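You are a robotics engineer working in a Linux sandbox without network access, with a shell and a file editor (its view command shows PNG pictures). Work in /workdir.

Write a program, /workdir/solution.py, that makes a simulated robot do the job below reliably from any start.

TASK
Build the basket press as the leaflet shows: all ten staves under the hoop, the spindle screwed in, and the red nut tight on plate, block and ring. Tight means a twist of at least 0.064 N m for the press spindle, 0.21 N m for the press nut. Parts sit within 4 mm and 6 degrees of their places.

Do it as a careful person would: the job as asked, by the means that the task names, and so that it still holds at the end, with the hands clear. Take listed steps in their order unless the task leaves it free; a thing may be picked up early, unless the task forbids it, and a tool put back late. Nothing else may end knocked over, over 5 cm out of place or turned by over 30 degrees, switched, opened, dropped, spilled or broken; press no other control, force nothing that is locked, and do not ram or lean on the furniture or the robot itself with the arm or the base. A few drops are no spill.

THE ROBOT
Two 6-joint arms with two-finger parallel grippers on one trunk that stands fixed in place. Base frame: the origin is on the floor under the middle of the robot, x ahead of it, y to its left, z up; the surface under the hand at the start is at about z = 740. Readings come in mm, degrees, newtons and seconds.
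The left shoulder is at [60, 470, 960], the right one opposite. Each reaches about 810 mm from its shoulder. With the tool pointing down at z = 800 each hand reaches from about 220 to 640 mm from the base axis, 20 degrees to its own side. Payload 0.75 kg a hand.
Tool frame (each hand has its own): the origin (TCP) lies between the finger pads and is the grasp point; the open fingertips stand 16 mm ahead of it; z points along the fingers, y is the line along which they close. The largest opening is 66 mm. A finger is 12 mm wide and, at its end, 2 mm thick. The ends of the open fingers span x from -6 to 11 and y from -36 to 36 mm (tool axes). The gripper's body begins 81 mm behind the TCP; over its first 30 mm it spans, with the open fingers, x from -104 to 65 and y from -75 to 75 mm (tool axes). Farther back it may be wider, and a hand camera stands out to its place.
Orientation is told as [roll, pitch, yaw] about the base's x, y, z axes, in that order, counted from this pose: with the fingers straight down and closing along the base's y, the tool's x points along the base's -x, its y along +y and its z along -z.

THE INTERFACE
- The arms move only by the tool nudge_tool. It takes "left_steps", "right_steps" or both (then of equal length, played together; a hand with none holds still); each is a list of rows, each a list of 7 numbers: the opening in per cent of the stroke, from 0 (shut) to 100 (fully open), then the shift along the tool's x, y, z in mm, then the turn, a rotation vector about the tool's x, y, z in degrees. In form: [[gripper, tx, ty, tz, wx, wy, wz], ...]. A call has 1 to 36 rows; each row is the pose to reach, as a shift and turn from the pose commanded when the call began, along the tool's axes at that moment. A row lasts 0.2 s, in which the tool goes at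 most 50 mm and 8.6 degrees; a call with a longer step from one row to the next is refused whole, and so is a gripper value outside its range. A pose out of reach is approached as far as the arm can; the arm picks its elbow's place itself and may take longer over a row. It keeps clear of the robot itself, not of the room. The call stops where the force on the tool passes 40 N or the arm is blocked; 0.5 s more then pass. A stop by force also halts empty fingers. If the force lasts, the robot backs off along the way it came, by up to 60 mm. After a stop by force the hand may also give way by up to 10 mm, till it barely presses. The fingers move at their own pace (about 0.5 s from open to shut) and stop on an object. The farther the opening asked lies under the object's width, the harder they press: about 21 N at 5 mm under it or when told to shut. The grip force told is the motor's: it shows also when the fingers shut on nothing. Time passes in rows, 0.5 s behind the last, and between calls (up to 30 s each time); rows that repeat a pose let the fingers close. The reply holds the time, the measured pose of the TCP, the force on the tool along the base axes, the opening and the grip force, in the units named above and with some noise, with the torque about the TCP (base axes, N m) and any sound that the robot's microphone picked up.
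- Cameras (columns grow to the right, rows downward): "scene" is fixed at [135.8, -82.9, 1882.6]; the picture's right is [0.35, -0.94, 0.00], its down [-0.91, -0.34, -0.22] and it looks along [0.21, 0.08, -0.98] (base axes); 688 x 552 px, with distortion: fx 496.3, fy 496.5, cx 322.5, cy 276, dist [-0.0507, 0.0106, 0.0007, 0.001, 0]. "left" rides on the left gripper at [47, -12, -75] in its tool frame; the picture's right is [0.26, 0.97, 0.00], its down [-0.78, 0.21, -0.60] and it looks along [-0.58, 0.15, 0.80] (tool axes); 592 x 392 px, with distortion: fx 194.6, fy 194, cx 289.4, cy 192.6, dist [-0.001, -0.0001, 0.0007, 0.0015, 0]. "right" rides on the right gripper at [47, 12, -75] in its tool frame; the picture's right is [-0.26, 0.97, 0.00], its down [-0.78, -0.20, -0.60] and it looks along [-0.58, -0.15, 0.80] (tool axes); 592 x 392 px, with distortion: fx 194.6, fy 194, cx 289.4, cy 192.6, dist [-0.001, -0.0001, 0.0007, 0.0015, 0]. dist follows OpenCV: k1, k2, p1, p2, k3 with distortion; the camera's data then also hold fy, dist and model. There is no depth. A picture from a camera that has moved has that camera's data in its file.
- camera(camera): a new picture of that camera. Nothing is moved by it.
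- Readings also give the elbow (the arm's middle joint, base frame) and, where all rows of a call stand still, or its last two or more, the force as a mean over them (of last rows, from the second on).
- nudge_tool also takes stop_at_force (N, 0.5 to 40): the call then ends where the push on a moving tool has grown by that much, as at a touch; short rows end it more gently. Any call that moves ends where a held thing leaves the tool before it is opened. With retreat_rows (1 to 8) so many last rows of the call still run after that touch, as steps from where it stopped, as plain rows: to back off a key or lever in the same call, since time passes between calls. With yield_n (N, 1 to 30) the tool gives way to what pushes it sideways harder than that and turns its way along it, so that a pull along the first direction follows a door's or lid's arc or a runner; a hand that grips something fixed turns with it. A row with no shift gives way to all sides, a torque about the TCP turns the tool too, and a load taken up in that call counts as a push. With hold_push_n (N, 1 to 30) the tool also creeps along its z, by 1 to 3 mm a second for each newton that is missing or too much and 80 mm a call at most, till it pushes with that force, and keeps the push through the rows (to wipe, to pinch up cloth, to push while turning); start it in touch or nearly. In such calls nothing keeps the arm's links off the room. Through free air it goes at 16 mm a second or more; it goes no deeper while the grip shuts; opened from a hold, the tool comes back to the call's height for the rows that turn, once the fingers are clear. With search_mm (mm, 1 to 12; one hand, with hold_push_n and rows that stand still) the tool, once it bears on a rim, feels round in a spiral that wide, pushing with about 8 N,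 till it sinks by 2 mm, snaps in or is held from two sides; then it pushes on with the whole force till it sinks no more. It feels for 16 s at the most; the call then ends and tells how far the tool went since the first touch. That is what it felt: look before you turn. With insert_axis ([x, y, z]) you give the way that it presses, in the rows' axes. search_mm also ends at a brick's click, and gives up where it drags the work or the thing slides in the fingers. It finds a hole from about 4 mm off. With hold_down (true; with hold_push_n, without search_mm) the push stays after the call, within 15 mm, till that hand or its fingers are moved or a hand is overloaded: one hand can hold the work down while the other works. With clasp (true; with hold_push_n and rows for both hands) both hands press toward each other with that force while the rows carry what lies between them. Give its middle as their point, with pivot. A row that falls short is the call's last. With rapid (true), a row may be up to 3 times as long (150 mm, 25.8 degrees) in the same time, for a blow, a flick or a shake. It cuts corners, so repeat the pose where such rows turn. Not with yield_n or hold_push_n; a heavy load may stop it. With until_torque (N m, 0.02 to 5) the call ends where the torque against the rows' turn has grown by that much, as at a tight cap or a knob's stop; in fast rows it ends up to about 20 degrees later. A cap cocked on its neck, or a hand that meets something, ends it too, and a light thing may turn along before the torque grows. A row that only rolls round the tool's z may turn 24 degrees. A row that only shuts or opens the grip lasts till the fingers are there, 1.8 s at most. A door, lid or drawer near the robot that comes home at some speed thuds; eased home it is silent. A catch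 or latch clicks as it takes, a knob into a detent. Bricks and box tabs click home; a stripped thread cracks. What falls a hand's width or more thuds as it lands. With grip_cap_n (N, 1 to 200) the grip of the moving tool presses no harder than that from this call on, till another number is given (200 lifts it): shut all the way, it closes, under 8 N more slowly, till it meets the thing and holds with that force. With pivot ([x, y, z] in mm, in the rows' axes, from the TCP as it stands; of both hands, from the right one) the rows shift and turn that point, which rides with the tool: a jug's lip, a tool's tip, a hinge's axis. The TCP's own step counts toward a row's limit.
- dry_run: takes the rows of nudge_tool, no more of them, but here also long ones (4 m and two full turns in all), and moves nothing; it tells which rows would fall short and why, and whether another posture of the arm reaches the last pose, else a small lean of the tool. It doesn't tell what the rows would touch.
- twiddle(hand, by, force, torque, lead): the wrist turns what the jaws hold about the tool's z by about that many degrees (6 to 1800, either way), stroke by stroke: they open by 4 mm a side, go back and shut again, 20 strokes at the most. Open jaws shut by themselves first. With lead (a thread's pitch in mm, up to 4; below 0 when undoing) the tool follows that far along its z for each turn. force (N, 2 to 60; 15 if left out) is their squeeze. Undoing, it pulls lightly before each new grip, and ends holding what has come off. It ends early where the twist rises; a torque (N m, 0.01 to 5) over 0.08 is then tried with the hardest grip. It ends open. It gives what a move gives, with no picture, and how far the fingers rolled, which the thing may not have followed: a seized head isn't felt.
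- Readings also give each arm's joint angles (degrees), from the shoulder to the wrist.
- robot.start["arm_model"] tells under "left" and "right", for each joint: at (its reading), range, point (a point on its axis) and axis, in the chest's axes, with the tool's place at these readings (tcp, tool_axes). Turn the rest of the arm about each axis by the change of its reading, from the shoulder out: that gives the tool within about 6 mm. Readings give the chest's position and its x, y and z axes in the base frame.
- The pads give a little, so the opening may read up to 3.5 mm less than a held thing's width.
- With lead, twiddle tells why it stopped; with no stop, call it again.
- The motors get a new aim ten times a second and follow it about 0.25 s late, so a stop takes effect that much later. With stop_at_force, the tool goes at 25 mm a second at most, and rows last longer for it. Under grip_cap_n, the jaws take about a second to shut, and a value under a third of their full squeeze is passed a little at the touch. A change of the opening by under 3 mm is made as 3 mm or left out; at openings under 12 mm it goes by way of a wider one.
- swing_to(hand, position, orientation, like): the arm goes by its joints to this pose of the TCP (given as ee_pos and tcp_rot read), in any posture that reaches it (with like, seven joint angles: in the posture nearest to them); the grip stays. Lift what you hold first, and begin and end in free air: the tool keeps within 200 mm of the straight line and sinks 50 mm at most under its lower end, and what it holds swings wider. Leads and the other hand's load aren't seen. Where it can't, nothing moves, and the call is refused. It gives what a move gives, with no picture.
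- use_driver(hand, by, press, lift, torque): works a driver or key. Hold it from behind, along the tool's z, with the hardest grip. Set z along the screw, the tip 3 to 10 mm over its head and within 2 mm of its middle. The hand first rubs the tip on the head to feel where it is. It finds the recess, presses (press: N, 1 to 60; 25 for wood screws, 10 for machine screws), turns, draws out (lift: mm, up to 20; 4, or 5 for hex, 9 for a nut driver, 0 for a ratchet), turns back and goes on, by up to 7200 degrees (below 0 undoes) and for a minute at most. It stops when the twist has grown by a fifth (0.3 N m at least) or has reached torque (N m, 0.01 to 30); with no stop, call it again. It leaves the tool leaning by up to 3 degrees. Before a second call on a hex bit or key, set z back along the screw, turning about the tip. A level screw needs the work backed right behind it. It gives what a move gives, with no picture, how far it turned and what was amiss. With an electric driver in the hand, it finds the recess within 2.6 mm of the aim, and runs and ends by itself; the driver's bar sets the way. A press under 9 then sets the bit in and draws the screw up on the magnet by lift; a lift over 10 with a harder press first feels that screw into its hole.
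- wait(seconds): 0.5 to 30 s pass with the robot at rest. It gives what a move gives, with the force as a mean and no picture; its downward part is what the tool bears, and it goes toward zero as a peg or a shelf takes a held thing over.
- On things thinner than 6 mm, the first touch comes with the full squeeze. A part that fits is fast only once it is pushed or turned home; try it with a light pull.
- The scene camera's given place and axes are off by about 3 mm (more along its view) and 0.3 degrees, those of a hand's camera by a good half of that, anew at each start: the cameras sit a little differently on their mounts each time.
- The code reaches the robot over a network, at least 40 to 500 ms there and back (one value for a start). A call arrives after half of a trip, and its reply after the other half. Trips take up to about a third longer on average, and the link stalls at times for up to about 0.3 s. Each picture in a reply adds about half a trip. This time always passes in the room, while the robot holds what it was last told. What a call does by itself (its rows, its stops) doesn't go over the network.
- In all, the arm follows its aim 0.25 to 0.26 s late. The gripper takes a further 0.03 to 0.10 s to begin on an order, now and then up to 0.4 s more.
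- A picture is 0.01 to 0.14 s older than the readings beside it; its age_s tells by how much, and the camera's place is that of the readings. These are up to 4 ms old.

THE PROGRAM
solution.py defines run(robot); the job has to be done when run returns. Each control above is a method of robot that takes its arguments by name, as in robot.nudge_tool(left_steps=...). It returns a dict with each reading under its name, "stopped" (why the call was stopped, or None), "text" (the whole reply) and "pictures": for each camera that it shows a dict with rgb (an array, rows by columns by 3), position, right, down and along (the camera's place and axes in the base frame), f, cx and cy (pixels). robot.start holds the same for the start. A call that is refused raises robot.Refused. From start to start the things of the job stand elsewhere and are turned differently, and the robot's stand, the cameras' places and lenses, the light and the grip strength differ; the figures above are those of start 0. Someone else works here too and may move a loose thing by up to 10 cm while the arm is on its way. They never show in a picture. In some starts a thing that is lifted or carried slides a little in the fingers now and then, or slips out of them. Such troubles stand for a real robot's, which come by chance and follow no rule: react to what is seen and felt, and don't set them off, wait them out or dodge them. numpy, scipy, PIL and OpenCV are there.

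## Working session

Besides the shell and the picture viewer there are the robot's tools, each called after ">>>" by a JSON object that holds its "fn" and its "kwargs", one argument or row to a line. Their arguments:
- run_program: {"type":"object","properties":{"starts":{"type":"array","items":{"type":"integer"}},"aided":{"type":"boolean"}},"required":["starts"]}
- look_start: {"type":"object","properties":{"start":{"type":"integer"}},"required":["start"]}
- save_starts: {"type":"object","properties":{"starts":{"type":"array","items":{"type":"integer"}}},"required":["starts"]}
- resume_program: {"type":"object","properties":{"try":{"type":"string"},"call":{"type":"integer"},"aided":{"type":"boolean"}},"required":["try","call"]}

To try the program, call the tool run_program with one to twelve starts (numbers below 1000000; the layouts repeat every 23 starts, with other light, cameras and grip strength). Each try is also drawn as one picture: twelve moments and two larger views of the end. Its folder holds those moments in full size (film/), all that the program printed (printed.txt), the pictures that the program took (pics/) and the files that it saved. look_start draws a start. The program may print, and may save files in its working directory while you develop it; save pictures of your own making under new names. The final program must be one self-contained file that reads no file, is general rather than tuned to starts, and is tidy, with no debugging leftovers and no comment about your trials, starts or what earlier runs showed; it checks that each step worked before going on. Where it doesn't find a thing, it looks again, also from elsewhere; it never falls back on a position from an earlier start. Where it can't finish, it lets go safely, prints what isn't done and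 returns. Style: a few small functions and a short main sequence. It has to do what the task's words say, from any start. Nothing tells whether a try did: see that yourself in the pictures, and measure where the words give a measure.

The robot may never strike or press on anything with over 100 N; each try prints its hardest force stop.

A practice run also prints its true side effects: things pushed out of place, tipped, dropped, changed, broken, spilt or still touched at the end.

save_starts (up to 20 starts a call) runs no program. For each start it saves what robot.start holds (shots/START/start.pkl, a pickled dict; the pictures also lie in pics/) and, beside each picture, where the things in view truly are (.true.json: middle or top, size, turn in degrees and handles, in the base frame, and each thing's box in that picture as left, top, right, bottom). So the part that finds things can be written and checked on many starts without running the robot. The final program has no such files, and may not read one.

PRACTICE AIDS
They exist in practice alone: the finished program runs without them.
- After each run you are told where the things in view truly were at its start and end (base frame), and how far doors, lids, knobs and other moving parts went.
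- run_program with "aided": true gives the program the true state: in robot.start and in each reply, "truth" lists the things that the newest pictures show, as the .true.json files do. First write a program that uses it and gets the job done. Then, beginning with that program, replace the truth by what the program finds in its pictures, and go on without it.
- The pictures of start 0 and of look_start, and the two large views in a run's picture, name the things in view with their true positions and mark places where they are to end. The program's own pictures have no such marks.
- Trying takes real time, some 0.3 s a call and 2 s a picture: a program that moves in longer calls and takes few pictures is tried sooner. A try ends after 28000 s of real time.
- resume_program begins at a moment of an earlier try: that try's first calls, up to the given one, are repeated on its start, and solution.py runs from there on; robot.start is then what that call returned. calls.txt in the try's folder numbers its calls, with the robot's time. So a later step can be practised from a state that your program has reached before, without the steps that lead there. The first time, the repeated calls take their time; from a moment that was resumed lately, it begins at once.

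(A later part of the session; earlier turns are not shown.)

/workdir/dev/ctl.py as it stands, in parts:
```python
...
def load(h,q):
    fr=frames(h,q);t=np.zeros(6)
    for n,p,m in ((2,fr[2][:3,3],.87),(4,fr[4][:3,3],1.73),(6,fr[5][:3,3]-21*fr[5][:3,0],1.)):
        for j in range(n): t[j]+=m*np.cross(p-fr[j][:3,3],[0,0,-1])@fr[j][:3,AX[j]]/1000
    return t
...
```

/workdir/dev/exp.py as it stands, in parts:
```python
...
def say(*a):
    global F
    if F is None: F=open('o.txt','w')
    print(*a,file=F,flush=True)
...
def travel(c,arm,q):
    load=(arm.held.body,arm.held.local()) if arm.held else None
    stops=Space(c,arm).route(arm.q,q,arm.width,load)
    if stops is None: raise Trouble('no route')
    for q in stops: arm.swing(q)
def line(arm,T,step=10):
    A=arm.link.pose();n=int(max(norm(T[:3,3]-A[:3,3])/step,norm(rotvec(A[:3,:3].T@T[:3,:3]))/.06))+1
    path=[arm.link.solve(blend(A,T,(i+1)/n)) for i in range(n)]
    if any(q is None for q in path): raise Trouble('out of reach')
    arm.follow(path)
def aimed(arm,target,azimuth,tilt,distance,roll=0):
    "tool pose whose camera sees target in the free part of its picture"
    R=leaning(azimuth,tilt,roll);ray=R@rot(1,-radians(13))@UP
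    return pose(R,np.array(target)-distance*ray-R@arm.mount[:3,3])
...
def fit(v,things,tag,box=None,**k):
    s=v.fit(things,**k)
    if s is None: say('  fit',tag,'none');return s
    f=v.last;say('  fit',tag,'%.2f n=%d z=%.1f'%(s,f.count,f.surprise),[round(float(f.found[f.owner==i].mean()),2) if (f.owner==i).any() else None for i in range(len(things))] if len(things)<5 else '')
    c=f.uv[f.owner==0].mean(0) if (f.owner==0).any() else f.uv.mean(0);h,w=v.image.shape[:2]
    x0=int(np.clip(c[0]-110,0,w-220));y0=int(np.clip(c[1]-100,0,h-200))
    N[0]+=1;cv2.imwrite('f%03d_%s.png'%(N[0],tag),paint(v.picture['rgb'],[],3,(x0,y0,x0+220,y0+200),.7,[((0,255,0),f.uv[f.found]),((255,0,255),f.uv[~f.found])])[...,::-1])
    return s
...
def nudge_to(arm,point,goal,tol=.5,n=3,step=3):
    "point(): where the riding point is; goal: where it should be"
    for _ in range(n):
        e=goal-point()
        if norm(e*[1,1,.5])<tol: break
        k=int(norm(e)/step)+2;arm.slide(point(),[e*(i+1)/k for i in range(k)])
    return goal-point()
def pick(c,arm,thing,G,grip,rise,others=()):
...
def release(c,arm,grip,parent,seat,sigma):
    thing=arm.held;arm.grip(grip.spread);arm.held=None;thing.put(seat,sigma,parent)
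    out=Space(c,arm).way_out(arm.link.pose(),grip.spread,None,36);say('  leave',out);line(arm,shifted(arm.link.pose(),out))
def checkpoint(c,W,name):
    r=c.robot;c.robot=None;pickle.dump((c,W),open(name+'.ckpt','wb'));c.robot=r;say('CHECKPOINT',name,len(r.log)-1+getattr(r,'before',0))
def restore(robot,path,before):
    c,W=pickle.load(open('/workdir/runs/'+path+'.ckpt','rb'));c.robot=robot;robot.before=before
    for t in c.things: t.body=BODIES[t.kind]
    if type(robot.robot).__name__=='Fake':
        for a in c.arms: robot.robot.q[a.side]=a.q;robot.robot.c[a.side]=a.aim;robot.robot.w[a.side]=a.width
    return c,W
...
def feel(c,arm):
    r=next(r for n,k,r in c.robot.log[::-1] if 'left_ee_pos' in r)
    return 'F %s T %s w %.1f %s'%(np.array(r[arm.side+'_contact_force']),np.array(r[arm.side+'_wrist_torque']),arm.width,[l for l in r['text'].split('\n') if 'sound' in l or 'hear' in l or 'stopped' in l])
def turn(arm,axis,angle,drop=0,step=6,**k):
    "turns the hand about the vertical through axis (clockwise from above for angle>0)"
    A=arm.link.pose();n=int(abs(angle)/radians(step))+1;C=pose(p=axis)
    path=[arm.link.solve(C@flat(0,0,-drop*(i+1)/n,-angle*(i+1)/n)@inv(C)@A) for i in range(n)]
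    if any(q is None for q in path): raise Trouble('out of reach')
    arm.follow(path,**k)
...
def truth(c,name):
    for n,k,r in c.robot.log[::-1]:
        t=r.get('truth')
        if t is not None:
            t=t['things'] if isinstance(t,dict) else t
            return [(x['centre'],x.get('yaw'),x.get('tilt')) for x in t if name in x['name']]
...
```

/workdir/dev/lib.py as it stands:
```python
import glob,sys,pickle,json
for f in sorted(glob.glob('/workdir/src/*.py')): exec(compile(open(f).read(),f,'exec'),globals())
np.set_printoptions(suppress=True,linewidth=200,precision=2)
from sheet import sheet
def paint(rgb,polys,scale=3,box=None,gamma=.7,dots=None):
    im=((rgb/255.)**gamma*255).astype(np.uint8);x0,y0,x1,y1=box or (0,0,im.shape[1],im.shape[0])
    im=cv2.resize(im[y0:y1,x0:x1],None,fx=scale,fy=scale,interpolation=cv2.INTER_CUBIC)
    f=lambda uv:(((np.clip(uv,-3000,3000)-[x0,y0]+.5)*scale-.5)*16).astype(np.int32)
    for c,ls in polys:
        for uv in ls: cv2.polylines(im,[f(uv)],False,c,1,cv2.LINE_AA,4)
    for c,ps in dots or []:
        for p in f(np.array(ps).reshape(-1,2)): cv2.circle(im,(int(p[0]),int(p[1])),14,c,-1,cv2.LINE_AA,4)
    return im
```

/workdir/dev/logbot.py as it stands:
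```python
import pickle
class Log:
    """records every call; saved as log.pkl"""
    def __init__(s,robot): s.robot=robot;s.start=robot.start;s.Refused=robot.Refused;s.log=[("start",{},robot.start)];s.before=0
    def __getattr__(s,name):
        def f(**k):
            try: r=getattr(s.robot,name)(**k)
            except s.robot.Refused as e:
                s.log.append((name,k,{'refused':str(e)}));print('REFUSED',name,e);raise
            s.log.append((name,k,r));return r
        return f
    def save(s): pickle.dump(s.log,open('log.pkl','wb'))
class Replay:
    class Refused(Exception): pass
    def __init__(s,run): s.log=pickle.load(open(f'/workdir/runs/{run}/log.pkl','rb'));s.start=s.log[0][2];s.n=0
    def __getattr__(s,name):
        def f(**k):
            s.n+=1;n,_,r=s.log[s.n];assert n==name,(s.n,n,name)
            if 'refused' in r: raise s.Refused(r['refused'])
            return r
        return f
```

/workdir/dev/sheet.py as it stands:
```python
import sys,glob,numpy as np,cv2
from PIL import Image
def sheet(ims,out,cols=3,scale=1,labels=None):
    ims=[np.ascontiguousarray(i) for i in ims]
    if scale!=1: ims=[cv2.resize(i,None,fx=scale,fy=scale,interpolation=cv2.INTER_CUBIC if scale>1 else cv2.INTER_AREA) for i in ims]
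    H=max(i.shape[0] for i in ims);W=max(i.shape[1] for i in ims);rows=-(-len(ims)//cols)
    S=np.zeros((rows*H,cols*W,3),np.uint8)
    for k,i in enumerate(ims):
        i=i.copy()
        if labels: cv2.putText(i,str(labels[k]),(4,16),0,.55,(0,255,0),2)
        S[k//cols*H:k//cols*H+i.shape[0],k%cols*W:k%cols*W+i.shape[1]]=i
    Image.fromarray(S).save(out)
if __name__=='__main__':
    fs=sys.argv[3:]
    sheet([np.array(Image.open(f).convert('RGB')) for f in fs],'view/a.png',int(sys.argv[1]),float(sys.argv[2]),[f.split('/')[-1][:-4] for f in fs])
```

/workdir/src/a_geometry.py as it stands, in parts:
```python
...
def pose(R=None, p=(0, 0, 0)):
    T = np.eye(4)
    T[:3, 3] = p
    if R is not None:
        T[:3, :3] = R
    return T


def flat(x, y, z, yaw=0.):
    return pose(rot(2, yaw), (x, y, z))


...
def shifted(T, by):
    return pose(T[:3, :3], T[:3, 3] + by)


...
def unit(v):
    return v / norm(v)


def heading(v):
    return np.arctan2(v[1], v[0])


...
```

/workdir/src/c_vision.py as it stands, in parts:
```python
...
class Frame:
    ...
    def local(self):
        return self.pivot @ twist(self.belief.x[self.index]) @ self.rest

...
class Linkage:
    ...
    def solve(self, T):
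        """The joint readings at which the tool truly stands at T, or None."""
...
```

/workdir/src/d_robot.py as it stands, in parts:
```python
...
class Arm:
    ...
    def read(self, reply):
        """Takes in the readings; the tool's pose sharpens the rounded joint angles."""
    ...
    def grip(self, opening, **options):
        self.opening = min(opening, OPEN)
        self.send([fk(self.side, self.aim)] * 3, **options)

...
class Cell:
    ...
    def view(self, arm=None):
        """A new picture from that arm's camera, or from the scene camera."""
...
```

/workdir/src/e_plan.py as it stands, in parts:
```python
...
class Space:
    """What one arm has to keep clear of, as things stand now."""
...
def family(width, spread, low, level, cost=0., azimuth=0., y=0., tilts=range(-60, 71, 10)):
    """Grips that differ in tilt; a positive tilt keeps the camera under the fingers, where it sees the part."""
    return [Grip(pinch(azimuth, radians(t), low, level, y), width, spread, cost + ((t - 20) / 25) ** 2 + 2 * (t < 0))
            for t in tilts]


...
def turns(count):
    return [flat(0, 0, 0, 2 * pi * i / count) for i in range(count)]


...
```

```bash
cd /workdir && cut -c1-200 runs/022_start0/o.txt; tail -3 runs/022_start0/printed.txt; python3 dev/sheet.py 6 0.5 runs/022_start0/f0*.png
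```

```text
  fit sp 0.82 n=41 z=0.7 [0.71, 0.95]
[542.99  36.66 771.83]
choose plate 5.0593445702029 50.0 -0.766044443118978
pick out [ 0.  0. 50.] gap 7.3332438248584495
  fit pre 0.84 n=72 z=1.9 [0.84]
  fit near 0.78 n=96 z=2.8 [0.78]
  at [-0.82  0.72 -0.19] [-0.78 -0.49  0.63 -0.07  0.82 -0.48]
  width 41.1 [-0.13  0.5  -0.85  0.37 -0.73  0.66]
  lift out [ 0.  0. 24.]
  fit held 0.87 n=103 z=1.7 [0.87]
  inhand [-0.27  0.28 -1.32 -0.13 -1.52  0.21]
  truth [([735.0, -367.0, 808.0], -79.0, 1)] [ 735.26 -366.79  763.49]
  fit far 0.87 n=103 z=0.7 [0.87, None, None]
  fit own 0.90 n=106 z=0.5 [0.9, None, None]
  err [ -0.65  -0.82 136.45] [0.01 0.01 1.  ] [([544.0, 35.0, 964.0], -6.0, 1)]
  fit own 0.86 n=102 z=0.5 [0.86, None, None]
  err [ -0.48  -0.26 142.25] [0.01 0.   1.  ] [([544.0, 35.0, 970.0], -6.0, 1)]
  down 0 [0.48 0.43 2.55] F [ 5.8  5.5 -0.6] T [-0.09  0.04  0.01] w 41.1 [] [([544.0, 35.0, 965.0], -6.0, 1)]
  down -4 [ 0.15  0.06 -1.11] F [6.2 5.6 0.1] T [-0.07  0.08  0.  ] w 41.1 [] [([544.0, 35.0, 962.0], -6.0, 1)]
  down -8 [ 0.6  -0.12 -3.81] F [6.8 6.1 0.1] T [-0.1   0.08  0.05] w 41.1 [] [([544.0, 35.0, 959.0], -6.0, 1)]
  low [ 1.27 -1.14  1.11] F [1.1 1.3 1.1] T [-0.04  0.09  0.03] w 41.1 [] [([545.0, 35.0, 828.0], -6.0, 0)]
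  leave [-19.03 -19.81  58.91]

  fit after 0.88 n=177 z=2.6 [0.88, 0.62, 0.95]
  final [ 0.35 -0.14 -0.9 ] [([545.0, 35.0, 826.0], -6.0, 0)]
choose block 6.971439694239779 40.00000000000001 -0.6427876096865393
pick out [ 0.  0. 50.] gap 4.614360943117731
  fit pre 0.66 n=50 z=2.1 [0.66]
  fit near 0.86 n=64 z=1.1 [0.86]
  at [ 0.69 -0.17  0.2 ] [-0.25  0.51  0.47  0.1  -0.11 -0.16]
  width 50.2 [-0.16 -0.56 -0.25 -0.41  0.18  0.33]
  lift out [ 0.  0. 24.]
  fit held 0.80 n=51 z=1.5 [0.8]
  inhand [-1.5   0.2  -0.01 -0.04  0.17  0.01]
  truth [([301.0, -349.0, 783.0], -100.0, 0)] [ 301.49 -348.27  772.63]
  fit far 0.85 n=129 z=1.2 [0.78, 0.93, 0.83]
  fit own 0.87 n=134 z=0.9 [0.75, 0.87, 0.97]
  err [-0.55  0.08 51.62] [0.01 0.   1.  ] [([543.0, 34.0, 935.0], -175.0, 0)]
  fit own 0.85 n=131 z=0.7 [0.75, 0.67, 0.96]
  err [-1.27 -1.48 49.59] [0.01 0.01 1.  ] [([542.0, 32.0, 933.0], -175.0, 0)]
  down 0 [-0.36 -0.1   0.18] F [-0.6 -0.9 -0.1] T [-0.05  0.    0.  ] w 50.2 [] [([543.0, 33.0, 931.0], -175.0, 0)]
  down -4 [ 1.05  0.36 -1.18] F [1.4 0.5 1.2] T [-0.11  0.03 -0.02] w 50.2 [] [([544.0, 33.0, 930.0], -175.0, 1)]
  down -8 [ 1.12  0.23 -5.65] F [4.5 4.9 2.3] T [-0.02  0.07 -0.05] w 50.2 [] [([544.0, 33.0, 925.0], -175.0, 1)]
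  low [1.66 1.33 8.43] F [3.4 2.  3.7] T [-0.03  0.04  0.01] w 50.0 [] [([544.0, 35.0, 892.0], -176.0, 2)]
  leave [ 0.  0. 36.]

  fit after 0.75 n=114 z=2.0 [0.62, 0.59, 0.94]
  final [-0.33 -0.13 -1.75] [([545.0, 36.0, 881.0], -176.0, 0)]
choose ring 7.181022879807737 50.0 -0.766044443118978
pick out [ 0.  0. 50.] gap 2.67787675198781
  fit pre 0.91 n=62 z=1.0 [0.91]
  fit near 0.93 n=51 z=0.8 [0.93]
  at [-0.27  1.37  0.32] [ 0.84  1.05 -0.5  -0.01 -0.16 -0.19]
  width 35.2 [-1.22 -1.23  0.41 -0.2   0.15  0.12]
  lift out [ 0.  0. 24.]
  fit held 0.79 n=33 z=1.4 [0.79]
  inhand [-2.29  0.2   0.7  -0.   -0.52 -0.03]
  truth [([331.0, -155.0, 777.0], -152.0, 0)] [ 330.57 -155.05  772.21]
  fit far 0.78 n=65 z=1.0 [0.83, 0.83, 0.63]
  fit own 0.84 n=76 z=0.6 [0.83, 0.69, 0.89]
  err [ 0.44 -1.18 29.01] [-0.  0.  1.] [([544.0, 33.0, 928.0], 117.0, 0)]
  fit own 0.86 n=77 z=0.8 [0.83, 0.86, 0.89]
  err [-0.71  0.4  30.16] [0.   0.01 1.  ] [([543.0, 34.0, 929.0], 118.0, 1)]
  down 0 [0.65 0.14 1.36] F [1.8 1.1 0.6] T [-0.1   0.04  0.03] w 35.2 [] [([544.0, 33.0, 926.0], 117.0, 1)]
  down -4 [ 0.61  0.31 -4.13] F [4.1 2.4 2.7] T [-0.02  0.03  0.05] w 35.2 [] [([544.0, 33.0, 920.0], 117.0, 0)]
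  down -8 [ 0.84  0.54 -6.07] F [2.5 4.  4.3] T [0.01 0.   0.05] w 35.2 [] [([544.0, 34.0, 918.0], 117.0, 4)]
  low [1.54 1.63 8.61] F [3.6 3.2 2.5] T [-0.04  0.    0.04] w 35.2 [] [([545.0, 35.0, 907.0], 117.0, 6)]
  leave [ 0.  0. 36.]

  fit after 0.67 n=56 z=1.4 [0.67, 0.5, 0.81]
  final [ 0.39  0.05 -0.58] [([546.0, 36.0, 897.0], 115.0, 0)]
CHECKPOINT stack 261
```

View /workdir/view/a.png

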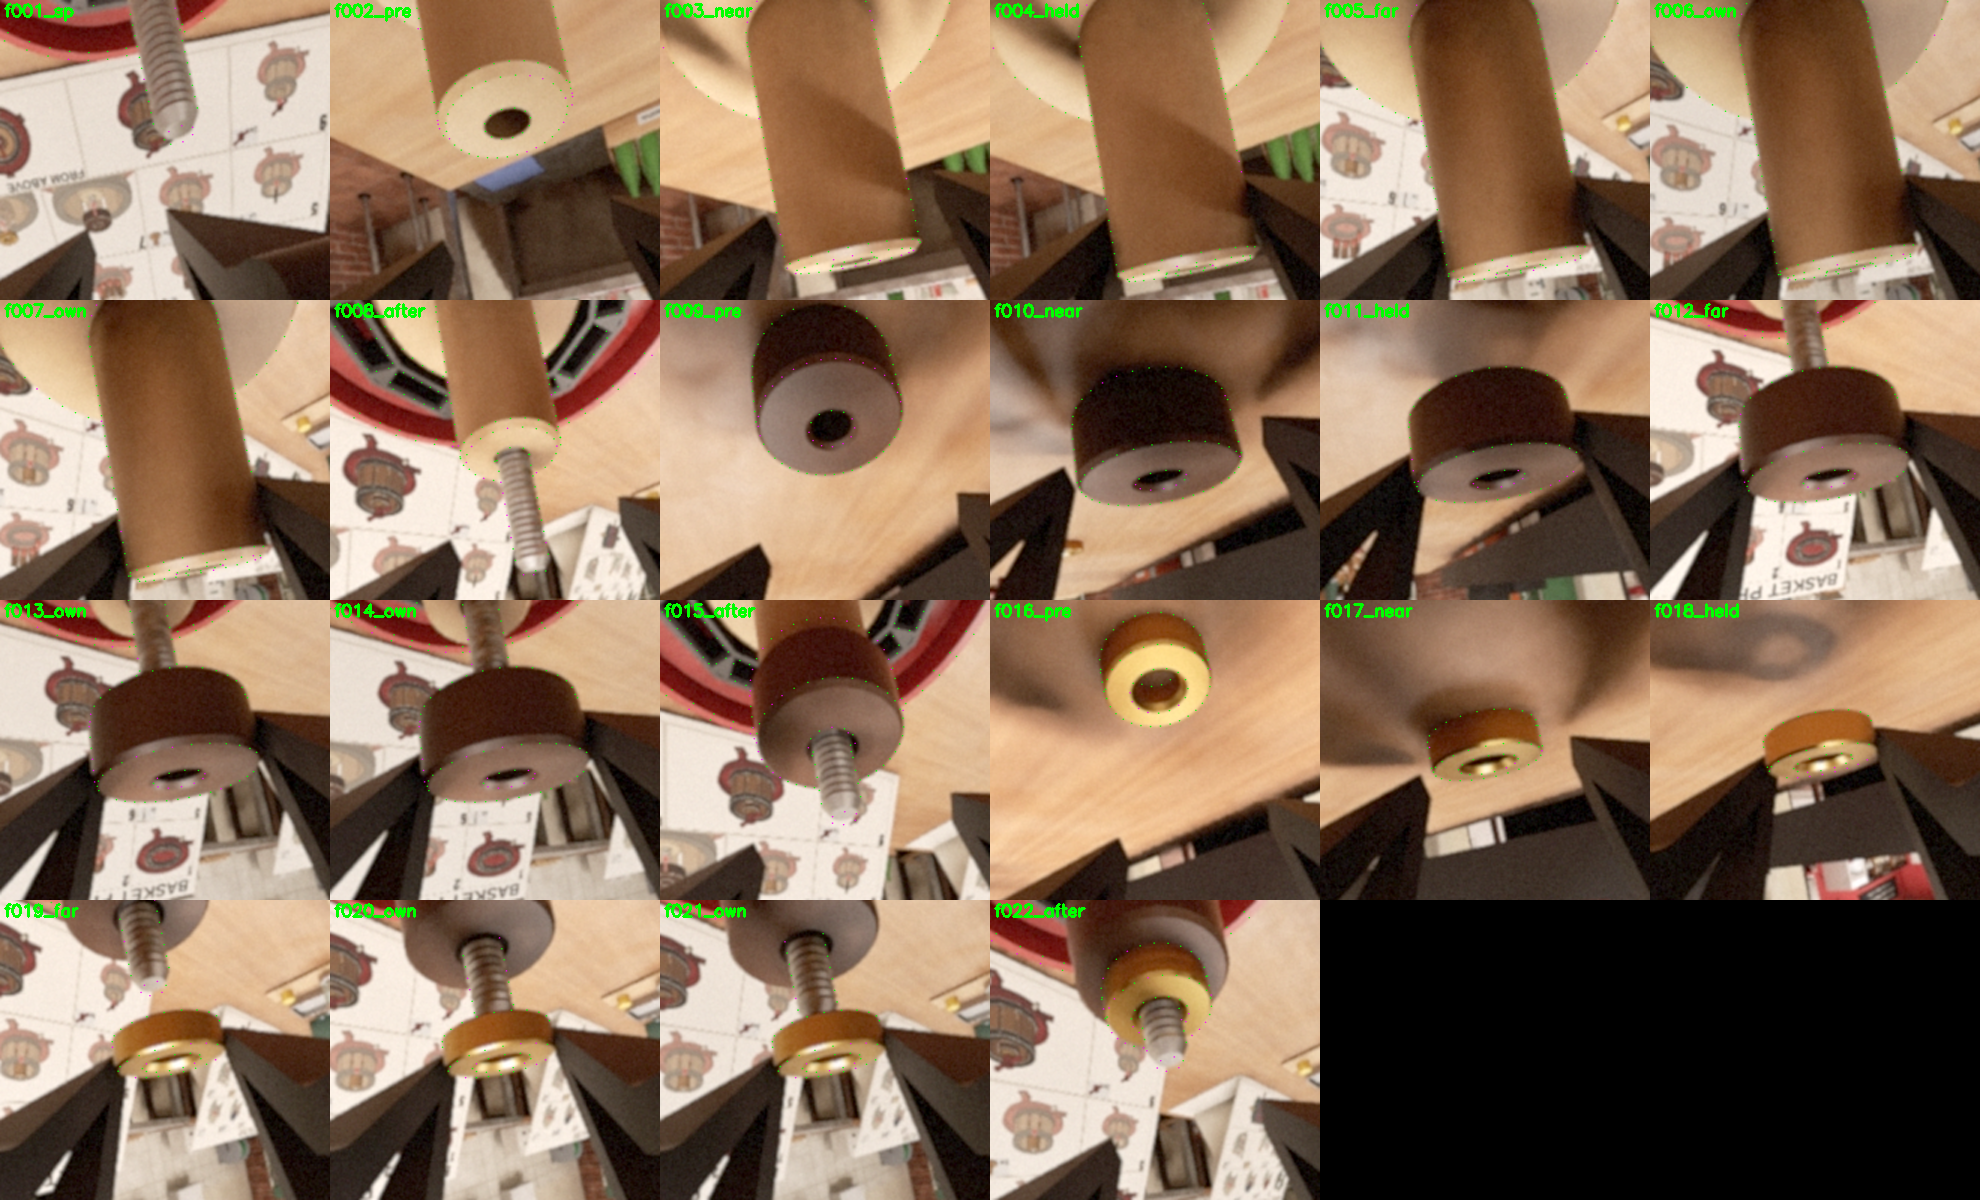

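```bash
cd /workdir && cat > solution.py <<'EOF'
import sys;sys.path.insert(0,'/workdir/dev')
from exp import *
def run(robot):
    robot=Log(robot)
    try:
        c,W=restore(robot,'022_start0/stack',261);L,R=c.arms;s=W['spindle'];base=W['base'];t=W['nut'];arm=R
        g=[g for g in GRIPS['nut'] if abs(g.tool[2,0]+.766)<.01][0]
        pick(c,R,t,g.tool,g,8);say('  truth',truth(c,'nut'),t.pose()[:3,3])
        top=FLOOR+136;seat=lambda h,a=78:base.pose()@flat(0,0,top+h,radians(a))
        tool=lambda h,a=78:seat(h,a)@inv(t.local())
        travel(c,arm,arm.link.solve(tool(22)));fit(c.view(arm),[t,base,s,W['ring'],W['block']],'far');line(arm,tool(5))
        foot=lambda:t.pose()[:3,3];goal=lambda h:seat(h)[:3,3]
        for h in (4,3):
            fit(c.view(arm),[t,s,base,W['ring'],W['block']],'own');say('  err',foot()-goal(0),t.pose()[:3,2],truth(c,'nut'))
            nudge_to(arm,foot,goal(h))
        checkpoint(c,W,'hover')
        for h in (0,-3,-6,-9):
            nudge_to(arm,foot,goal(h),.1,1);say('  down',h,foot()-goal(0),feel(c,arm),truth(c,'nut'))
        for k in range(3):
            turn(R,goal(0),radians(22),.5);say('  turned',foot()-goal(0),feel(c,R),truth(c,'nut'))
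        c.belief.P[t.index[:3],t.index[:3]]+=1;fit(c.view(arm),[t,s,base,W['ring'],W['block']],'turned');say('  err',foot()-goal(0))
        release(c,arm,g,base,inv(base.pose())@pose(rot(2,heading(t.pose()[:3,0])),goal((foot()-goal(0))[2])),(.3,.3,2,.3,.3,4))
        fit(c.view(arm),[t,s,base,W['ring'],W['block']],'after');say('  final',foot()-goal(0),np.degrees(heading(t.pose()[:3,0])),truth(c,'nut'))
        checkpoint(c,W,'started')
    finally: robot.save()
EOF
python3 dev/fake.py; grep -v fit /tmp/fake/o.txt | cut -c1-150
```

```text
[543.05  36.79 771.94]
choose plate 5.0744970352235885 50.0 -0.766044443118978
pick out [ 0.  0. 50.] gap 7.3331962195389515
  at [ 0.34 -0.11 -0.33] [-0.03  0.01 -0.49  0.09  0.01  0.16]
  width 10.0 [ 0.03 -0.01  0.49 -0.09 -0.01 -0.16]
  lift out [ 0.  0. 24.]
  inhand [ 0.03  0.    0.49 -0.   -0.01 -0.  ]
  truth None [ 739.28 -366.12  771.63]
  err [  0.25   0.2  140.05] [-0.  0.  1.] None
  err [  0.25   0.2  140.05] [-0.  0.  1.] None
  down 0 [0.04 0.04 0.01] F [0 0 0] T [0 0 0] w 10.0 [] None
  down -4 [-0.1   0.19 -3.8 ] F [0 0 0] T [0 0 0] w 10.0 [] None
  down -8 [ 0.04  0.02 -7.89] F [0 0 0] T [0 0 0] w 10.0 [] None
  low [0.03 0.02 3.04] F [0 0 0] T [0 0 0] w 10.0 [] None
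  leave [ 0.  0. 50.]

  final [0. 0. 0.] None
choose block 7.0629137682483325 40.00000000000001 -0.6427876096865393
pick out [ 0.  0. 50.] gap 4.613567480080974
  at [-0.15  0.26 -0.4 ] [-0.03 -0.   -0.5   0.01 -0.    0.  ]
  width 10.0 [ 0.03  0.    0.5  -0.01  0.   -0.  ]
  lift out [ 0.  0. 24.]
  inhand [ 0.03  0.    0.5   0.    0.   -0.  ]
  truth None [ 305.95 -346.72  771.62]
  err [ 0.08  0.29 52.36] [-0.  0.  1.] None
  err [ 0.08  0.29 52.36] [-0.  0.  1.] None
  down 0 [ 0.38 -0.31  0.1 ] F [0 0 0] T [0 0 0] w 10.0 [] None
  down -4 [ 0.65 -0.55 -3.89] F [0 0 0] T [0 0 0] w 10.0 [] None
  down -8 [ 0.48 -0.38 -7.78] F [0 0 0] T [0 0 0] w 10.0 [] None
  low [0.01 0.02 3.01] F [0 0 0] T [0 0 0] w 10.0 [] None
  leave [ 0.  0. 36.]

  final [ 0. -0.  0.] None
choose ring 7.726405316849027 50.0 -0.766044443118978
pick out [ 0.  0. 50.] gap 2.677115921346399
  at [-0.29  0.21 -0.37] [-0.06  0.04 -0.51  0.01 -0.    0.  ]
  width 10.0 [ 0.06 -0.04  0.51 -0.01  0.   -0.  ]
  lift out [ 0.  0. 24.]
  inhand [ 0.06  0.    0.51  0.    0.   -0.  ]
  truth None [ 332.7  -150.8   771.67]
  err [ 0.26  0.28 30.61] [-0.  0.  1.] None
  err [ 0.26  0.28 30.61] [-0.  0.  1.] None
  down 0 [ 0.25 -0.6  -4.75] F [0 0 0] T [0 0 0] w 10.0 [] None
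  down -4 [ 0.35 -0.5  -4.46] F [0 0 0] T [0 0 0] w 10.0 [] None
  down -8 [ 0.46 -0.41 -8.04] F [0 0 0] T [0 0 0] w 10.0 [] None
  low [0.02 0.01 3.02] F [0 0 0] T [0 0 0] w 10.0 [] None
  leave [ 0.  0. 36.]

  final [0. 0. 0.] None
CHECKPOINT stack 245Traceback (most recent call last):
  File "/workdir/dev/fake.py", line 40, in <module>
    runpy.run_path('/workdir/solution.py')['run'](f);print('calls',f.n,'pics',f.pics,'sim',f.t,'cpu',time.time()-t)
    ~~~~~~~~~~~~~~~~~~~~~~~~~~~~~~~~~~~~~~~~~~~~~^^^
  File "/workdir/solution.py", line 8, in run
    pick(c,R,t,g.tool,g,8);say('  truth',truth(c,'nut'),t.pose()[:3,3])
    ~~~~^^^^^^^^^^^^^^^^^^
  File "/workdir/dev/exp.py", line 63, in pick
    sp=Space(c,arm);out=sp.way_out(tool(),grip.spread,None,40);say('pick out',out,'gap',sp.gap(arm.link.solve(tool()),grip.spread))
                                                                                        ~~~~~~^^^^^^^^^^^^^^^^^^^^^^^^^^^^^^^^^^^^
  File "/workdir/src/e_plan.py", line 20, in gap
    for body, T in arm_bodies(self.arm.side, q, opening, tool) + ([(load[0], tool @ load[1])] if load else []):
                   ~~~~~~~~~~^^^^^^^^^^^^^^^^^^^^^^^^^^^^^^^^^
  File "/workdir/src/b_models.py", line 68, in arm_bodies
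    chain = frames(side, q)
  File "/workdir/src/a_geometry.py", line 89, in frames
    for axis, offset, angle in zip(JOINT_AXIS, JOINT_OFFSET, q):
                               ~~~^^^^^^^^^^^^^^^^^^^^^^^^^^^^^
TypeError: 'NoneType' object is not iterable
```

```bash
cd /workdir && cat > /tmp/t2.py <<'EOF'
import sys;sys.path.insert(0,'/workdir/dev')
from exp import *
c,W=pickle.load(open('/workdir/runs/022_start0/stack.ckpt','rb'));t=W['nut'];base=W['base']
print(t.pose())
for arm in c.arms:
  for g in GRIPS['nut']:
    tilt=-np.degrees(np.arcsin(g.tool[2,0]))
    ok=[k for k in (0,1) if arm.link.solve(t.pose()@turns(2)[k]@g.tool) is not None]
    sp=[a for a in range(-180,180,4) if arm.link.solve(base.pose()@flat(0,0,FLOOR+136,radians(a))@g.tool) is not None]
    print(arm.side,round(tilt),ok,sp[:1],sp[-1:],ik(arm.side,t.pose()@g.tool) is not None and np.degrees(ik(arm.side,t.pose()@g.tool)))
EOF
python3 /tmp/t2.py
```

```text
[[  0.66  -0.75   0.   407.  ]
 [  0.75   0.66   0.    50.  ]
 [  0.     0.     1.   740.  ]
 [  0.     0.     0.     1.  ]]
left -60 [0] [-180] [176] [-31.38  66.11  58.58 -59.97  80.47 -55.29]
left -50 [0] [-180] [176] [-33.39  61.29  62.1  -52.03  74.39 -59.23]
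left -40 [0] [-180] [176] [-35.91  57.42  64.48 -43.25  69.12 -64.83]
left -30 [0, 1] [-180] [176] [-39.08  54.54  65.83 -33.48  64.95 -72.14]
left -20 [0, 1] [] [] [-42.61  52.79  66.09 -22.68  62.47 -80.78]
left -10 [0, 1] [] [] [-46.34  52.24  65.25 -11.29  62.04 -90.08]
left 0 [0, 1] [] [] [-50.13  52.92  63.32   0.    63.76 -99.13]
left 10 [0, 1] [] [] [ -53.84   54.58   60.27   10.54   67.73 -107.06]
left 20 [0, 1] [] [] [ -57.37   57.52   55.99   20.03   73.35 -113.33]
left 30 [0, 1] [-84] [0] [ -60.61   61.76   50.3    28.55   80.23 -117.63]
left 40 [1] [-96] [12] [ -63.44   67.42   42.76   36.47   88.05 -119.77]
left 50 [1] [-100] [16] [ -65.65   74.78   32.68   44.48   96.43 -119.24]
left 60 [1] [-104] [20] False
left 70 [] [-108] [24] False
right -60 [] [-180] [-88] False
right -50 [] [-176] [-92] False
right -40 [] [-164] [-104] False
right -30 [] [] [] False
right -20 [] [] [] False
right -10 [] [] [] False
right 0 [] [] [] False
right 10 [0] [] [] [56.69 66.82 35.52 -1.44 67.75  8.12]
right 20 [0] [] [] [57.18 56.82 57.43 -3.88 46.01 10.39]
right 30 [0] [] [] [57.7  51.59 71.28 -9.36 27.72 15.85]
right 40 [0] [20] [72] [ 58.24  49.09  81.39 -31.14  11.51  37.72]
right 50 [] [8] [84] [  58.72   49.09   88.1  -132.18   10.05  138.91]
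right 60 [] [0] [92] [  59.15   51.04   92.33 -158.42   24.52  165.32]
right 70 [] [-4] [96] [  59.54   54.58   94.43 -164.41   39.75  171.53]
```

```bash
cd /workdir && cat > solution.py <<'EOF'
import sys;sys.path.insert(0,'/workdir/dev')
from exp import *
def run(robot):
    robot=Log(robot)
    try:
        c,W=restore(robot,'022_start0/stack',261);L,R=c.arms;s=W['spindle'];base=W['base'];t=W['nut'];arm=L
        travel(c,R,R.link.solve(aimed(R,(543,37,900),radians(60),radians(60),260)))
        travel(c,L,REST['left'])
        g=[g for g in GRIPS['nut'] if abs(g.tool[2,0]+.643)<.01][0]
        pick(c,L,t,turns(2)[1]@g.tool,g,8);say('  truth',truth(c,'nut'),t.pose()[:3,3])
        top=FLOOR+136;seat=lambda h,a=180:base.pose()@flat(0,0,top+h,radians(a))
        tool=lambda h,a=180:seat(h,a)@inv(t.local())
        travel(c,arm,arm.link.solve(tool(22)));fit(c.view(arm),[t,base,s,W['ring'],W['block']],'far');line(arm,tool(5))
        foot=lambda:t.pose()[:3,3];goal=lambda h:seat(h)[:3,3]
        for h in (4,3):
            fit(c.view(arm),[t,s,base,W['ring'],W['block']],'own');say('  err',foot()-goal(0),t.pose()[:3,2],truth(c,'nut'))
            nudge_to(arm,foot,goal(h))
        checkpoint(c,W,'hover')
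        for h in (0,-3,-6,-9):
            nudge_to(arm,foot,goal(h),.1,1);say('  down',h,foot()-goal(0),feel(c,arm),truth(c,'nut'))
        for k in range(3):
            turn(arm,goal(0),radians(26),.5);say('  turned',foot()-goal(0),feel(c,arm),truth(c,'nut'))
        c.belief.P[t.index[:3],t.index[:3]]+=1;fit(c.view(arm),[t,s,base,W['ring'],W['block']],'turned');say('  err',foot()-goal(0))
        release(c,arm,g,base,inv(base.pose())@pose(rot(2,heading(t.pose()[:3,0])),goal((foot()-goal(0))[2])),(.3,.3,2,.3,.3,4))
        fit(c.view(arm),[t,s,base,W['ring'],W['block']],'after');fit(c.view(R),[t,s,base,W['ring'],W['block']],'obs');say('  final',foot()-goal(0),np.degrees(heading(t.pose()[:3,0])),truth(c,'nut'))
        checkpoint(c,W,'started')
    finally: robot.save()
EOF
python3 dev/fake.py && grep -v fit /tmp/fake/o.txt | cut -c1-150 | tail -4
```

```text
calls 24 pics 9 sim 45.199999999999974 cpu 2.436941385269165
  err [  0.49  -0.09 -10.05]
  leave [-6.55 31.53 38.25]
  final [  0.    -0.02 -10.05] 101.89928407979491 None
CHECKPOINT started 294
```

>>> {"fn": "resume_program", "kwargs": {
  "try": "022_start0",
  "call": 261,
  "aided": true
}}

```text
start 0: the program crashed; ended at 443 s after 6 calls; force stops 1, the hardest at 48 N; side effects: none; picture: runs/023_start0/film.png
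truly, at the start (base frame, mm): oak stave middle [404.0, 340.0, 800.0], turned -91.0 degrees; oak stave middle [404.0, 298.0, 800.0], turned -91.0 degrees; oak stave middle [403.0, 256.0, 800.0], turned -91.0 degrees; oak stave middle [403.0, 214.0, 800.0], turned -91.0 degrees; oak stave middle [402.0, 172.0, 800.0], turned -91.0 degrees; oak stave middle [484.0, 340.0, 800.0], turned -91.0 degrees; oak stave middle [484.0, 298.0, 800.0], turned -91.0 degrees; oak stave middle [483.0, 256.0, 800.0], turned -91.0 degrees; oak stave middle [483.0, 214.0, 800.0], turned -91.0 degrees; oak stave middle [482.0, 172.0, 800.0], turned -91.0 degrees; basket hoop middle [598.0, -126.0, 749.0], turned -75.0 degrees; press plate middle [739.0, -366.0, 784.0], turned -80.0 degrees; pressure block middle [306.0, -347.0, 751.0], turned -99.0 degrees; thrust ring middle [333.0, -151.0, 745.0], turned -152.0 degrees; press spindle middle [482.0, -315.0, 819.0], turned -93.0 degrees; press nut middle [407.0, 50.0, 753.0], turned 139.0 degrees
truly, at the end (base frame, mm): oak stave middle [404.0, 340.0, 800.0], turned -91.0 degrees; oak stave middle [404.0, 298.0, 800.0], turned -91.0 degrees; oak stave middle [403.0, 256.0, 800.0], turned -91.0 degrees; oak stave middle [403.0, 214.0, 800.0], turned -91.0 degrees; oak stave middle [402.0, 172.0, 800.0], turned -91.0 degrees; oak stave middle [484.0, 340.0, 800.0], turned -91.0 degrees; oak stave middle [484.0, 298.0, 800.0], turned -91.0 degrees; oak stave middle [483.0, 214.0, 800.0], turned -91.0 degrees; oak stave middle [482.0, 172.0, 800.0], turned -91.0 degrees; basket hoop middle [598.0, -126.0, 749.0], turned -75.0 degrees; press plate middle [545.0, 34.0, 826.0], turned -6.0 degrees; pressure block middle [545.0, 36.0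, 881.0], turned -178.0 degrees; thrust ring middle [546.0, 36.0, 897.0], turned 115.0 degrees; press spindle middle [545.0, 35.0, 845.0], turned -92.0 degrees; press nut middle [348.0, 53.0, 753.0], turned 144.0 degrees; stave holder middle [443.0, 256.0, 754.0], turned -91.0 degrees
Traceback (most recent call last):
  File "solution.py", line 10, in run
    pick(c,L,t,turns(2)[1]@g.tool,g,8);say('  truth',truth(c,'nut'),t.pose()[:3,3])
    ~~~~^^^^^^^^^^^^^^^^^^^^^^^^^^^^^^
  File "/workdir/dev/exp.py", line 66, in pick
    line(arm,shifted(tool(),unit(out)*4));fit(c.view(arm),[thing,*others],'near')
    ~~~~^^^^^^^^^^^^^^^^^^^^^^^^^^^^^^^^^
  File "/workdir/dev/exp.py", line 28, in line
    arm.follow(path)
    ~~~~~~~~~~^^^^^^
  File "/workdir/src/d_robot.py", line 91, in follow
    self.send(poses[1:], **options)
    ~~~~~~~~~^^^^^^^^^^^^^^^^^^^^^^
  File "/workdir/src/d_robot.py", line 58, in send
    raise Trouble(f'the {self.side} arm stopped: {stopped or "out of reach"}')
lib.Trouble: the left arm stopped: stopped in row 12 (left hand): the force on the tool passed its limit at 48 N (the readings are from after the stop); the commanded pose is now the measured one
```

```bash
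cd /workdir && cut -c1-200 runs/023_start0/o.txt; tail -3 runs/023_start0/printed.txt; python3 dev/sheet.py 5 0.55 runs/023_start0/f0*.png
```

```text
pick out [-50.71  -0.   108.76] gap -17.680066130025807
  fit pre 1.00 n=23 z=1.1 [1.0]
  File "/workdir/src/d_robot.py", line 58, in send
    raise Trouble(f'the {self.side} arm stopped: {stopped or "out of reach"}')
lib.Trouble: the left arm stopped: stopped in row 12 (left hand): the force on the tool passed its limit at 48 N (the readings are from after the stop); the commanded pose is now the measured one
```

View /workdir/view/a.png

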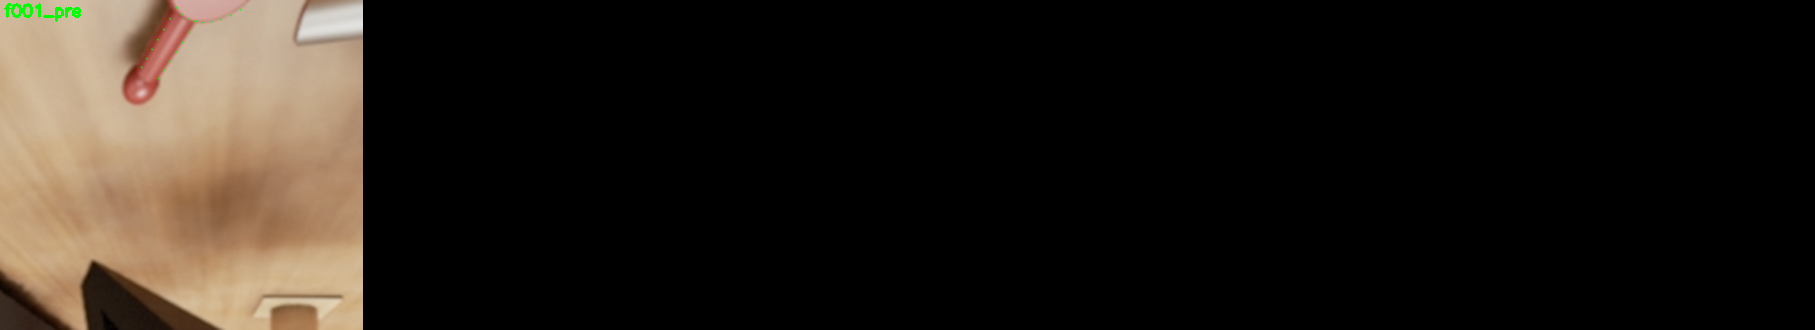

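```bash
cd /workdir && ls runs/023_start0/film; tail -8 runs/023_start0/calls.txt; python3 dev/sheet.py 2 1 runs/023_start0/film/$(ls runs/023_start0/film | sed -n '12p') runs/023_start0/film/$(ls runs/023_start0/film | tail -1)
```

```text
00_307s.png
01_325s.png
02_325s.png
03_345s.png
04_364s.png
05_364s.png
06_383s.png
07_383s.png
08_404s.png
09_426s.png
10_426s.png
11_443s.png
260 429.1 s nudge_tool
261 429.4 s camera
262 431.7 s swing_to
263 434.6 s swing_to
264 436.5 s nudge_tool
265 439.1 s swing_to
266 439.4 s camera
267 442.8 s nudge_tool
```

View /workdir/view/a.png

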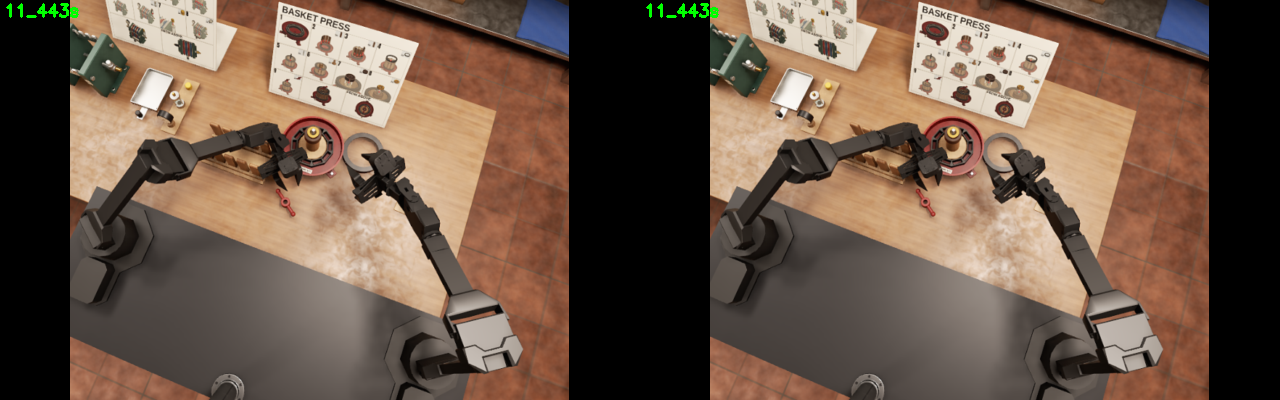

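```bash
cd /workdir && python3 - <<'EOF'
s=open('dev/exp.py').read()
s=s.replace("""    line(arm,shifted(tool(),unit(out)*4));fit(c.view(arm),[thing,*others],'near')
""","""    line(arm,shifted(tool(),unit(out)*4));v=c.view(arm);tr=truth(c,thing.kind.replace('ring','thrust'))
    if tr and len(tr)==1 and norm(np.array(tr[0][0][:2])-thing.pose()[:2,3])>10:
        say('MOVED',tr);line(arm,shifted(tool(),out));thing.put(flat(*tr[0][0][:2],740,radians(tr[0][1]-90)),(2,2,.2,.1,.1,2));return pick(c,arm,thing,G,grip,rise,others)
    fit(v,[thing,*others],'near')
""").replace("say('pick out',out,'gap',sp.gap(arm.link.solve(tool()),grip.spread))","gap=sp.gap(arm.link.solve(tool()),grip.spread);say('pick out',out,'gap',gap);assert gap>1")
open('dev/exp.py','w').write(s)
s=open('solution.py').read()
s=s.replace("arm=L","arm=R").replace("travel(c,R,R.link.solve(aimed(R,(543,37,900),radians(60),radians(60),260)))\n        travel(c,L,REST['left'])","travel(c,L,L.link.solve(aimed(L,(543,37,900),radians(-50),radians(55),280)))")
s=s.replace("pick(c,L,t,turns(2)[1]@g.tool,g,8)","pick(c,R,t,g.tool,g,8)").replace("a=180","a=66").replace("radians(26)","radians(14)").replace("fit(c.view(R),[t,s,base,W['ring'],W['block']],'obs')","fit(c.view(L),[t,s,base,W['ring'],W['block']],'obs')").replace("tool(22)","tool(14)")
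open('solution.py','w').write(s)
EOF
python3 dev/fake.py && grep -v fit /tmp/fake/o.txt | cut -c1-150
```

```text
Traceback (most recent call last):
  File "/workdir/dev/fake.py", line 40, in <module>
    runpy.run_path('/workdir/solution.py')['run'](f);print('calls',f.n,'pics',f.pics,'sim',f.t,'cpu',time.time()-t)
    ~~~~~~~~~~~~~~~~~~~~~~~~~~~~~~~~~~~~~~~~~~~~~^^^
  File "/workdir/solution.py", line 9, in run
    pick(c,R,t,g.tool,g,8);say('  truth',truth(c,'nut'),t.pose()[:3,3])
    ~~~~^^^^^^^^^^^^^^^^^^
  File "/workdir/dev/exp.py", line 63, in pick
    sp=Space(c,arm);out=sp.way_out(tool(),grip.spread,None,40);gap=sp.gap(arm.link.solve(tool()),grip.spread);say('pick out',out,'gap',gap);assert gap>1
                                                                                                                                                   ^^^^^
AssertionError
```

```bash
cd /workdir && cat /tmp/fake/o.txt; cat > /tmp/t2.py <<'EOF'
import sys;sys.path.insert(0,'/workdir/dev')
from exp import *
c,W=pickle.load(open('/workdir/runs/022_start0/stack.ckpt','rb'));t=W['nut'];base=W['base']
for arm in c.arms:
  sp=Space(c,arm,False)
  for az in (-40,-20,0,20,40):
   for g in family(30,44,5,14,azimuth=radians(az),tilts=(20,30,40,50)):
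    tilt=np.degrees(np.arccos(-g.tool[2,2]))
    q=[arm.link.solve(t.pose()@turns(2)[k]@g.tool) for k in (0,1)]
    print(arm.side,az,round(tilt),[None if x is None else round(sp.gap(x,44),1) for x in q],end=' | ')
   print()
EOF
python3 /tmp/t2.py | sed 's/np.float64//g'
```

```text
pick out [-52.92  -5.87  37.28] gap -7.929301827549992
left -40 20 [(-0.8), (-4.1)] | left -40 30 [(-0.7), None] | left -40 40 [(-0.1), None] | left -40 50 [(-3.5), None] | 
left -20 20 [(-5.6), (-7.7)] | left -20 30 [(-4.9), (-8.6)] | left -20 40 [(-3.8), None] | left -20 50 [(-3.5), None] | 
left 0 20 [(-7.3), (-9.0)] | left 0 30 [(-6.8), (-9.6)] | left 0 40 [None, (-17.7)] | left 0 50 [None, (-18.5)] | 
left 20 20 [(-6.5), (-9.0)] | left 20 30 [None, (-9.0)] | left 20 40 [None, (-9.6)] | left 20 50 [None, (-15.4)] | 
left 40 20 [None, (-3.3)] | left 40 30 [None, (-4.4)] | left 40 40 [None, (-11.5)] | left 40 50 [None, (-30.9)] | 
right -40 20 [(-0.8), None] | right -40 30 [(-0.7), None] | right -40 40 [(-0.1), None] | right -40 50 [(-3.5), None] | 
right -20 20 [(-5.6), None] | right -20 30 [(-4.9), None] | right -20 40 [(-3.8), None] | right -20 50 [(-3.4), None] | 
right 0 20 [(-7.3), None] | right 0 30 [(-6.8), None] | right 0 40 [(-7.9), None] | right 0 50 [None, None] | 
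right 20 20 [(-6.5), None] | right 20 30 [(-6.5), None] | right 20 40 [(-6.4), None] | right 20 50 [(-7.4), None] | 
right 40 20 [(-5.9), None] | right 40 30 [(-5.8), None] | right 40 40 [(-6.2), None] | right 40 50 [(-8.6), None] | 
```

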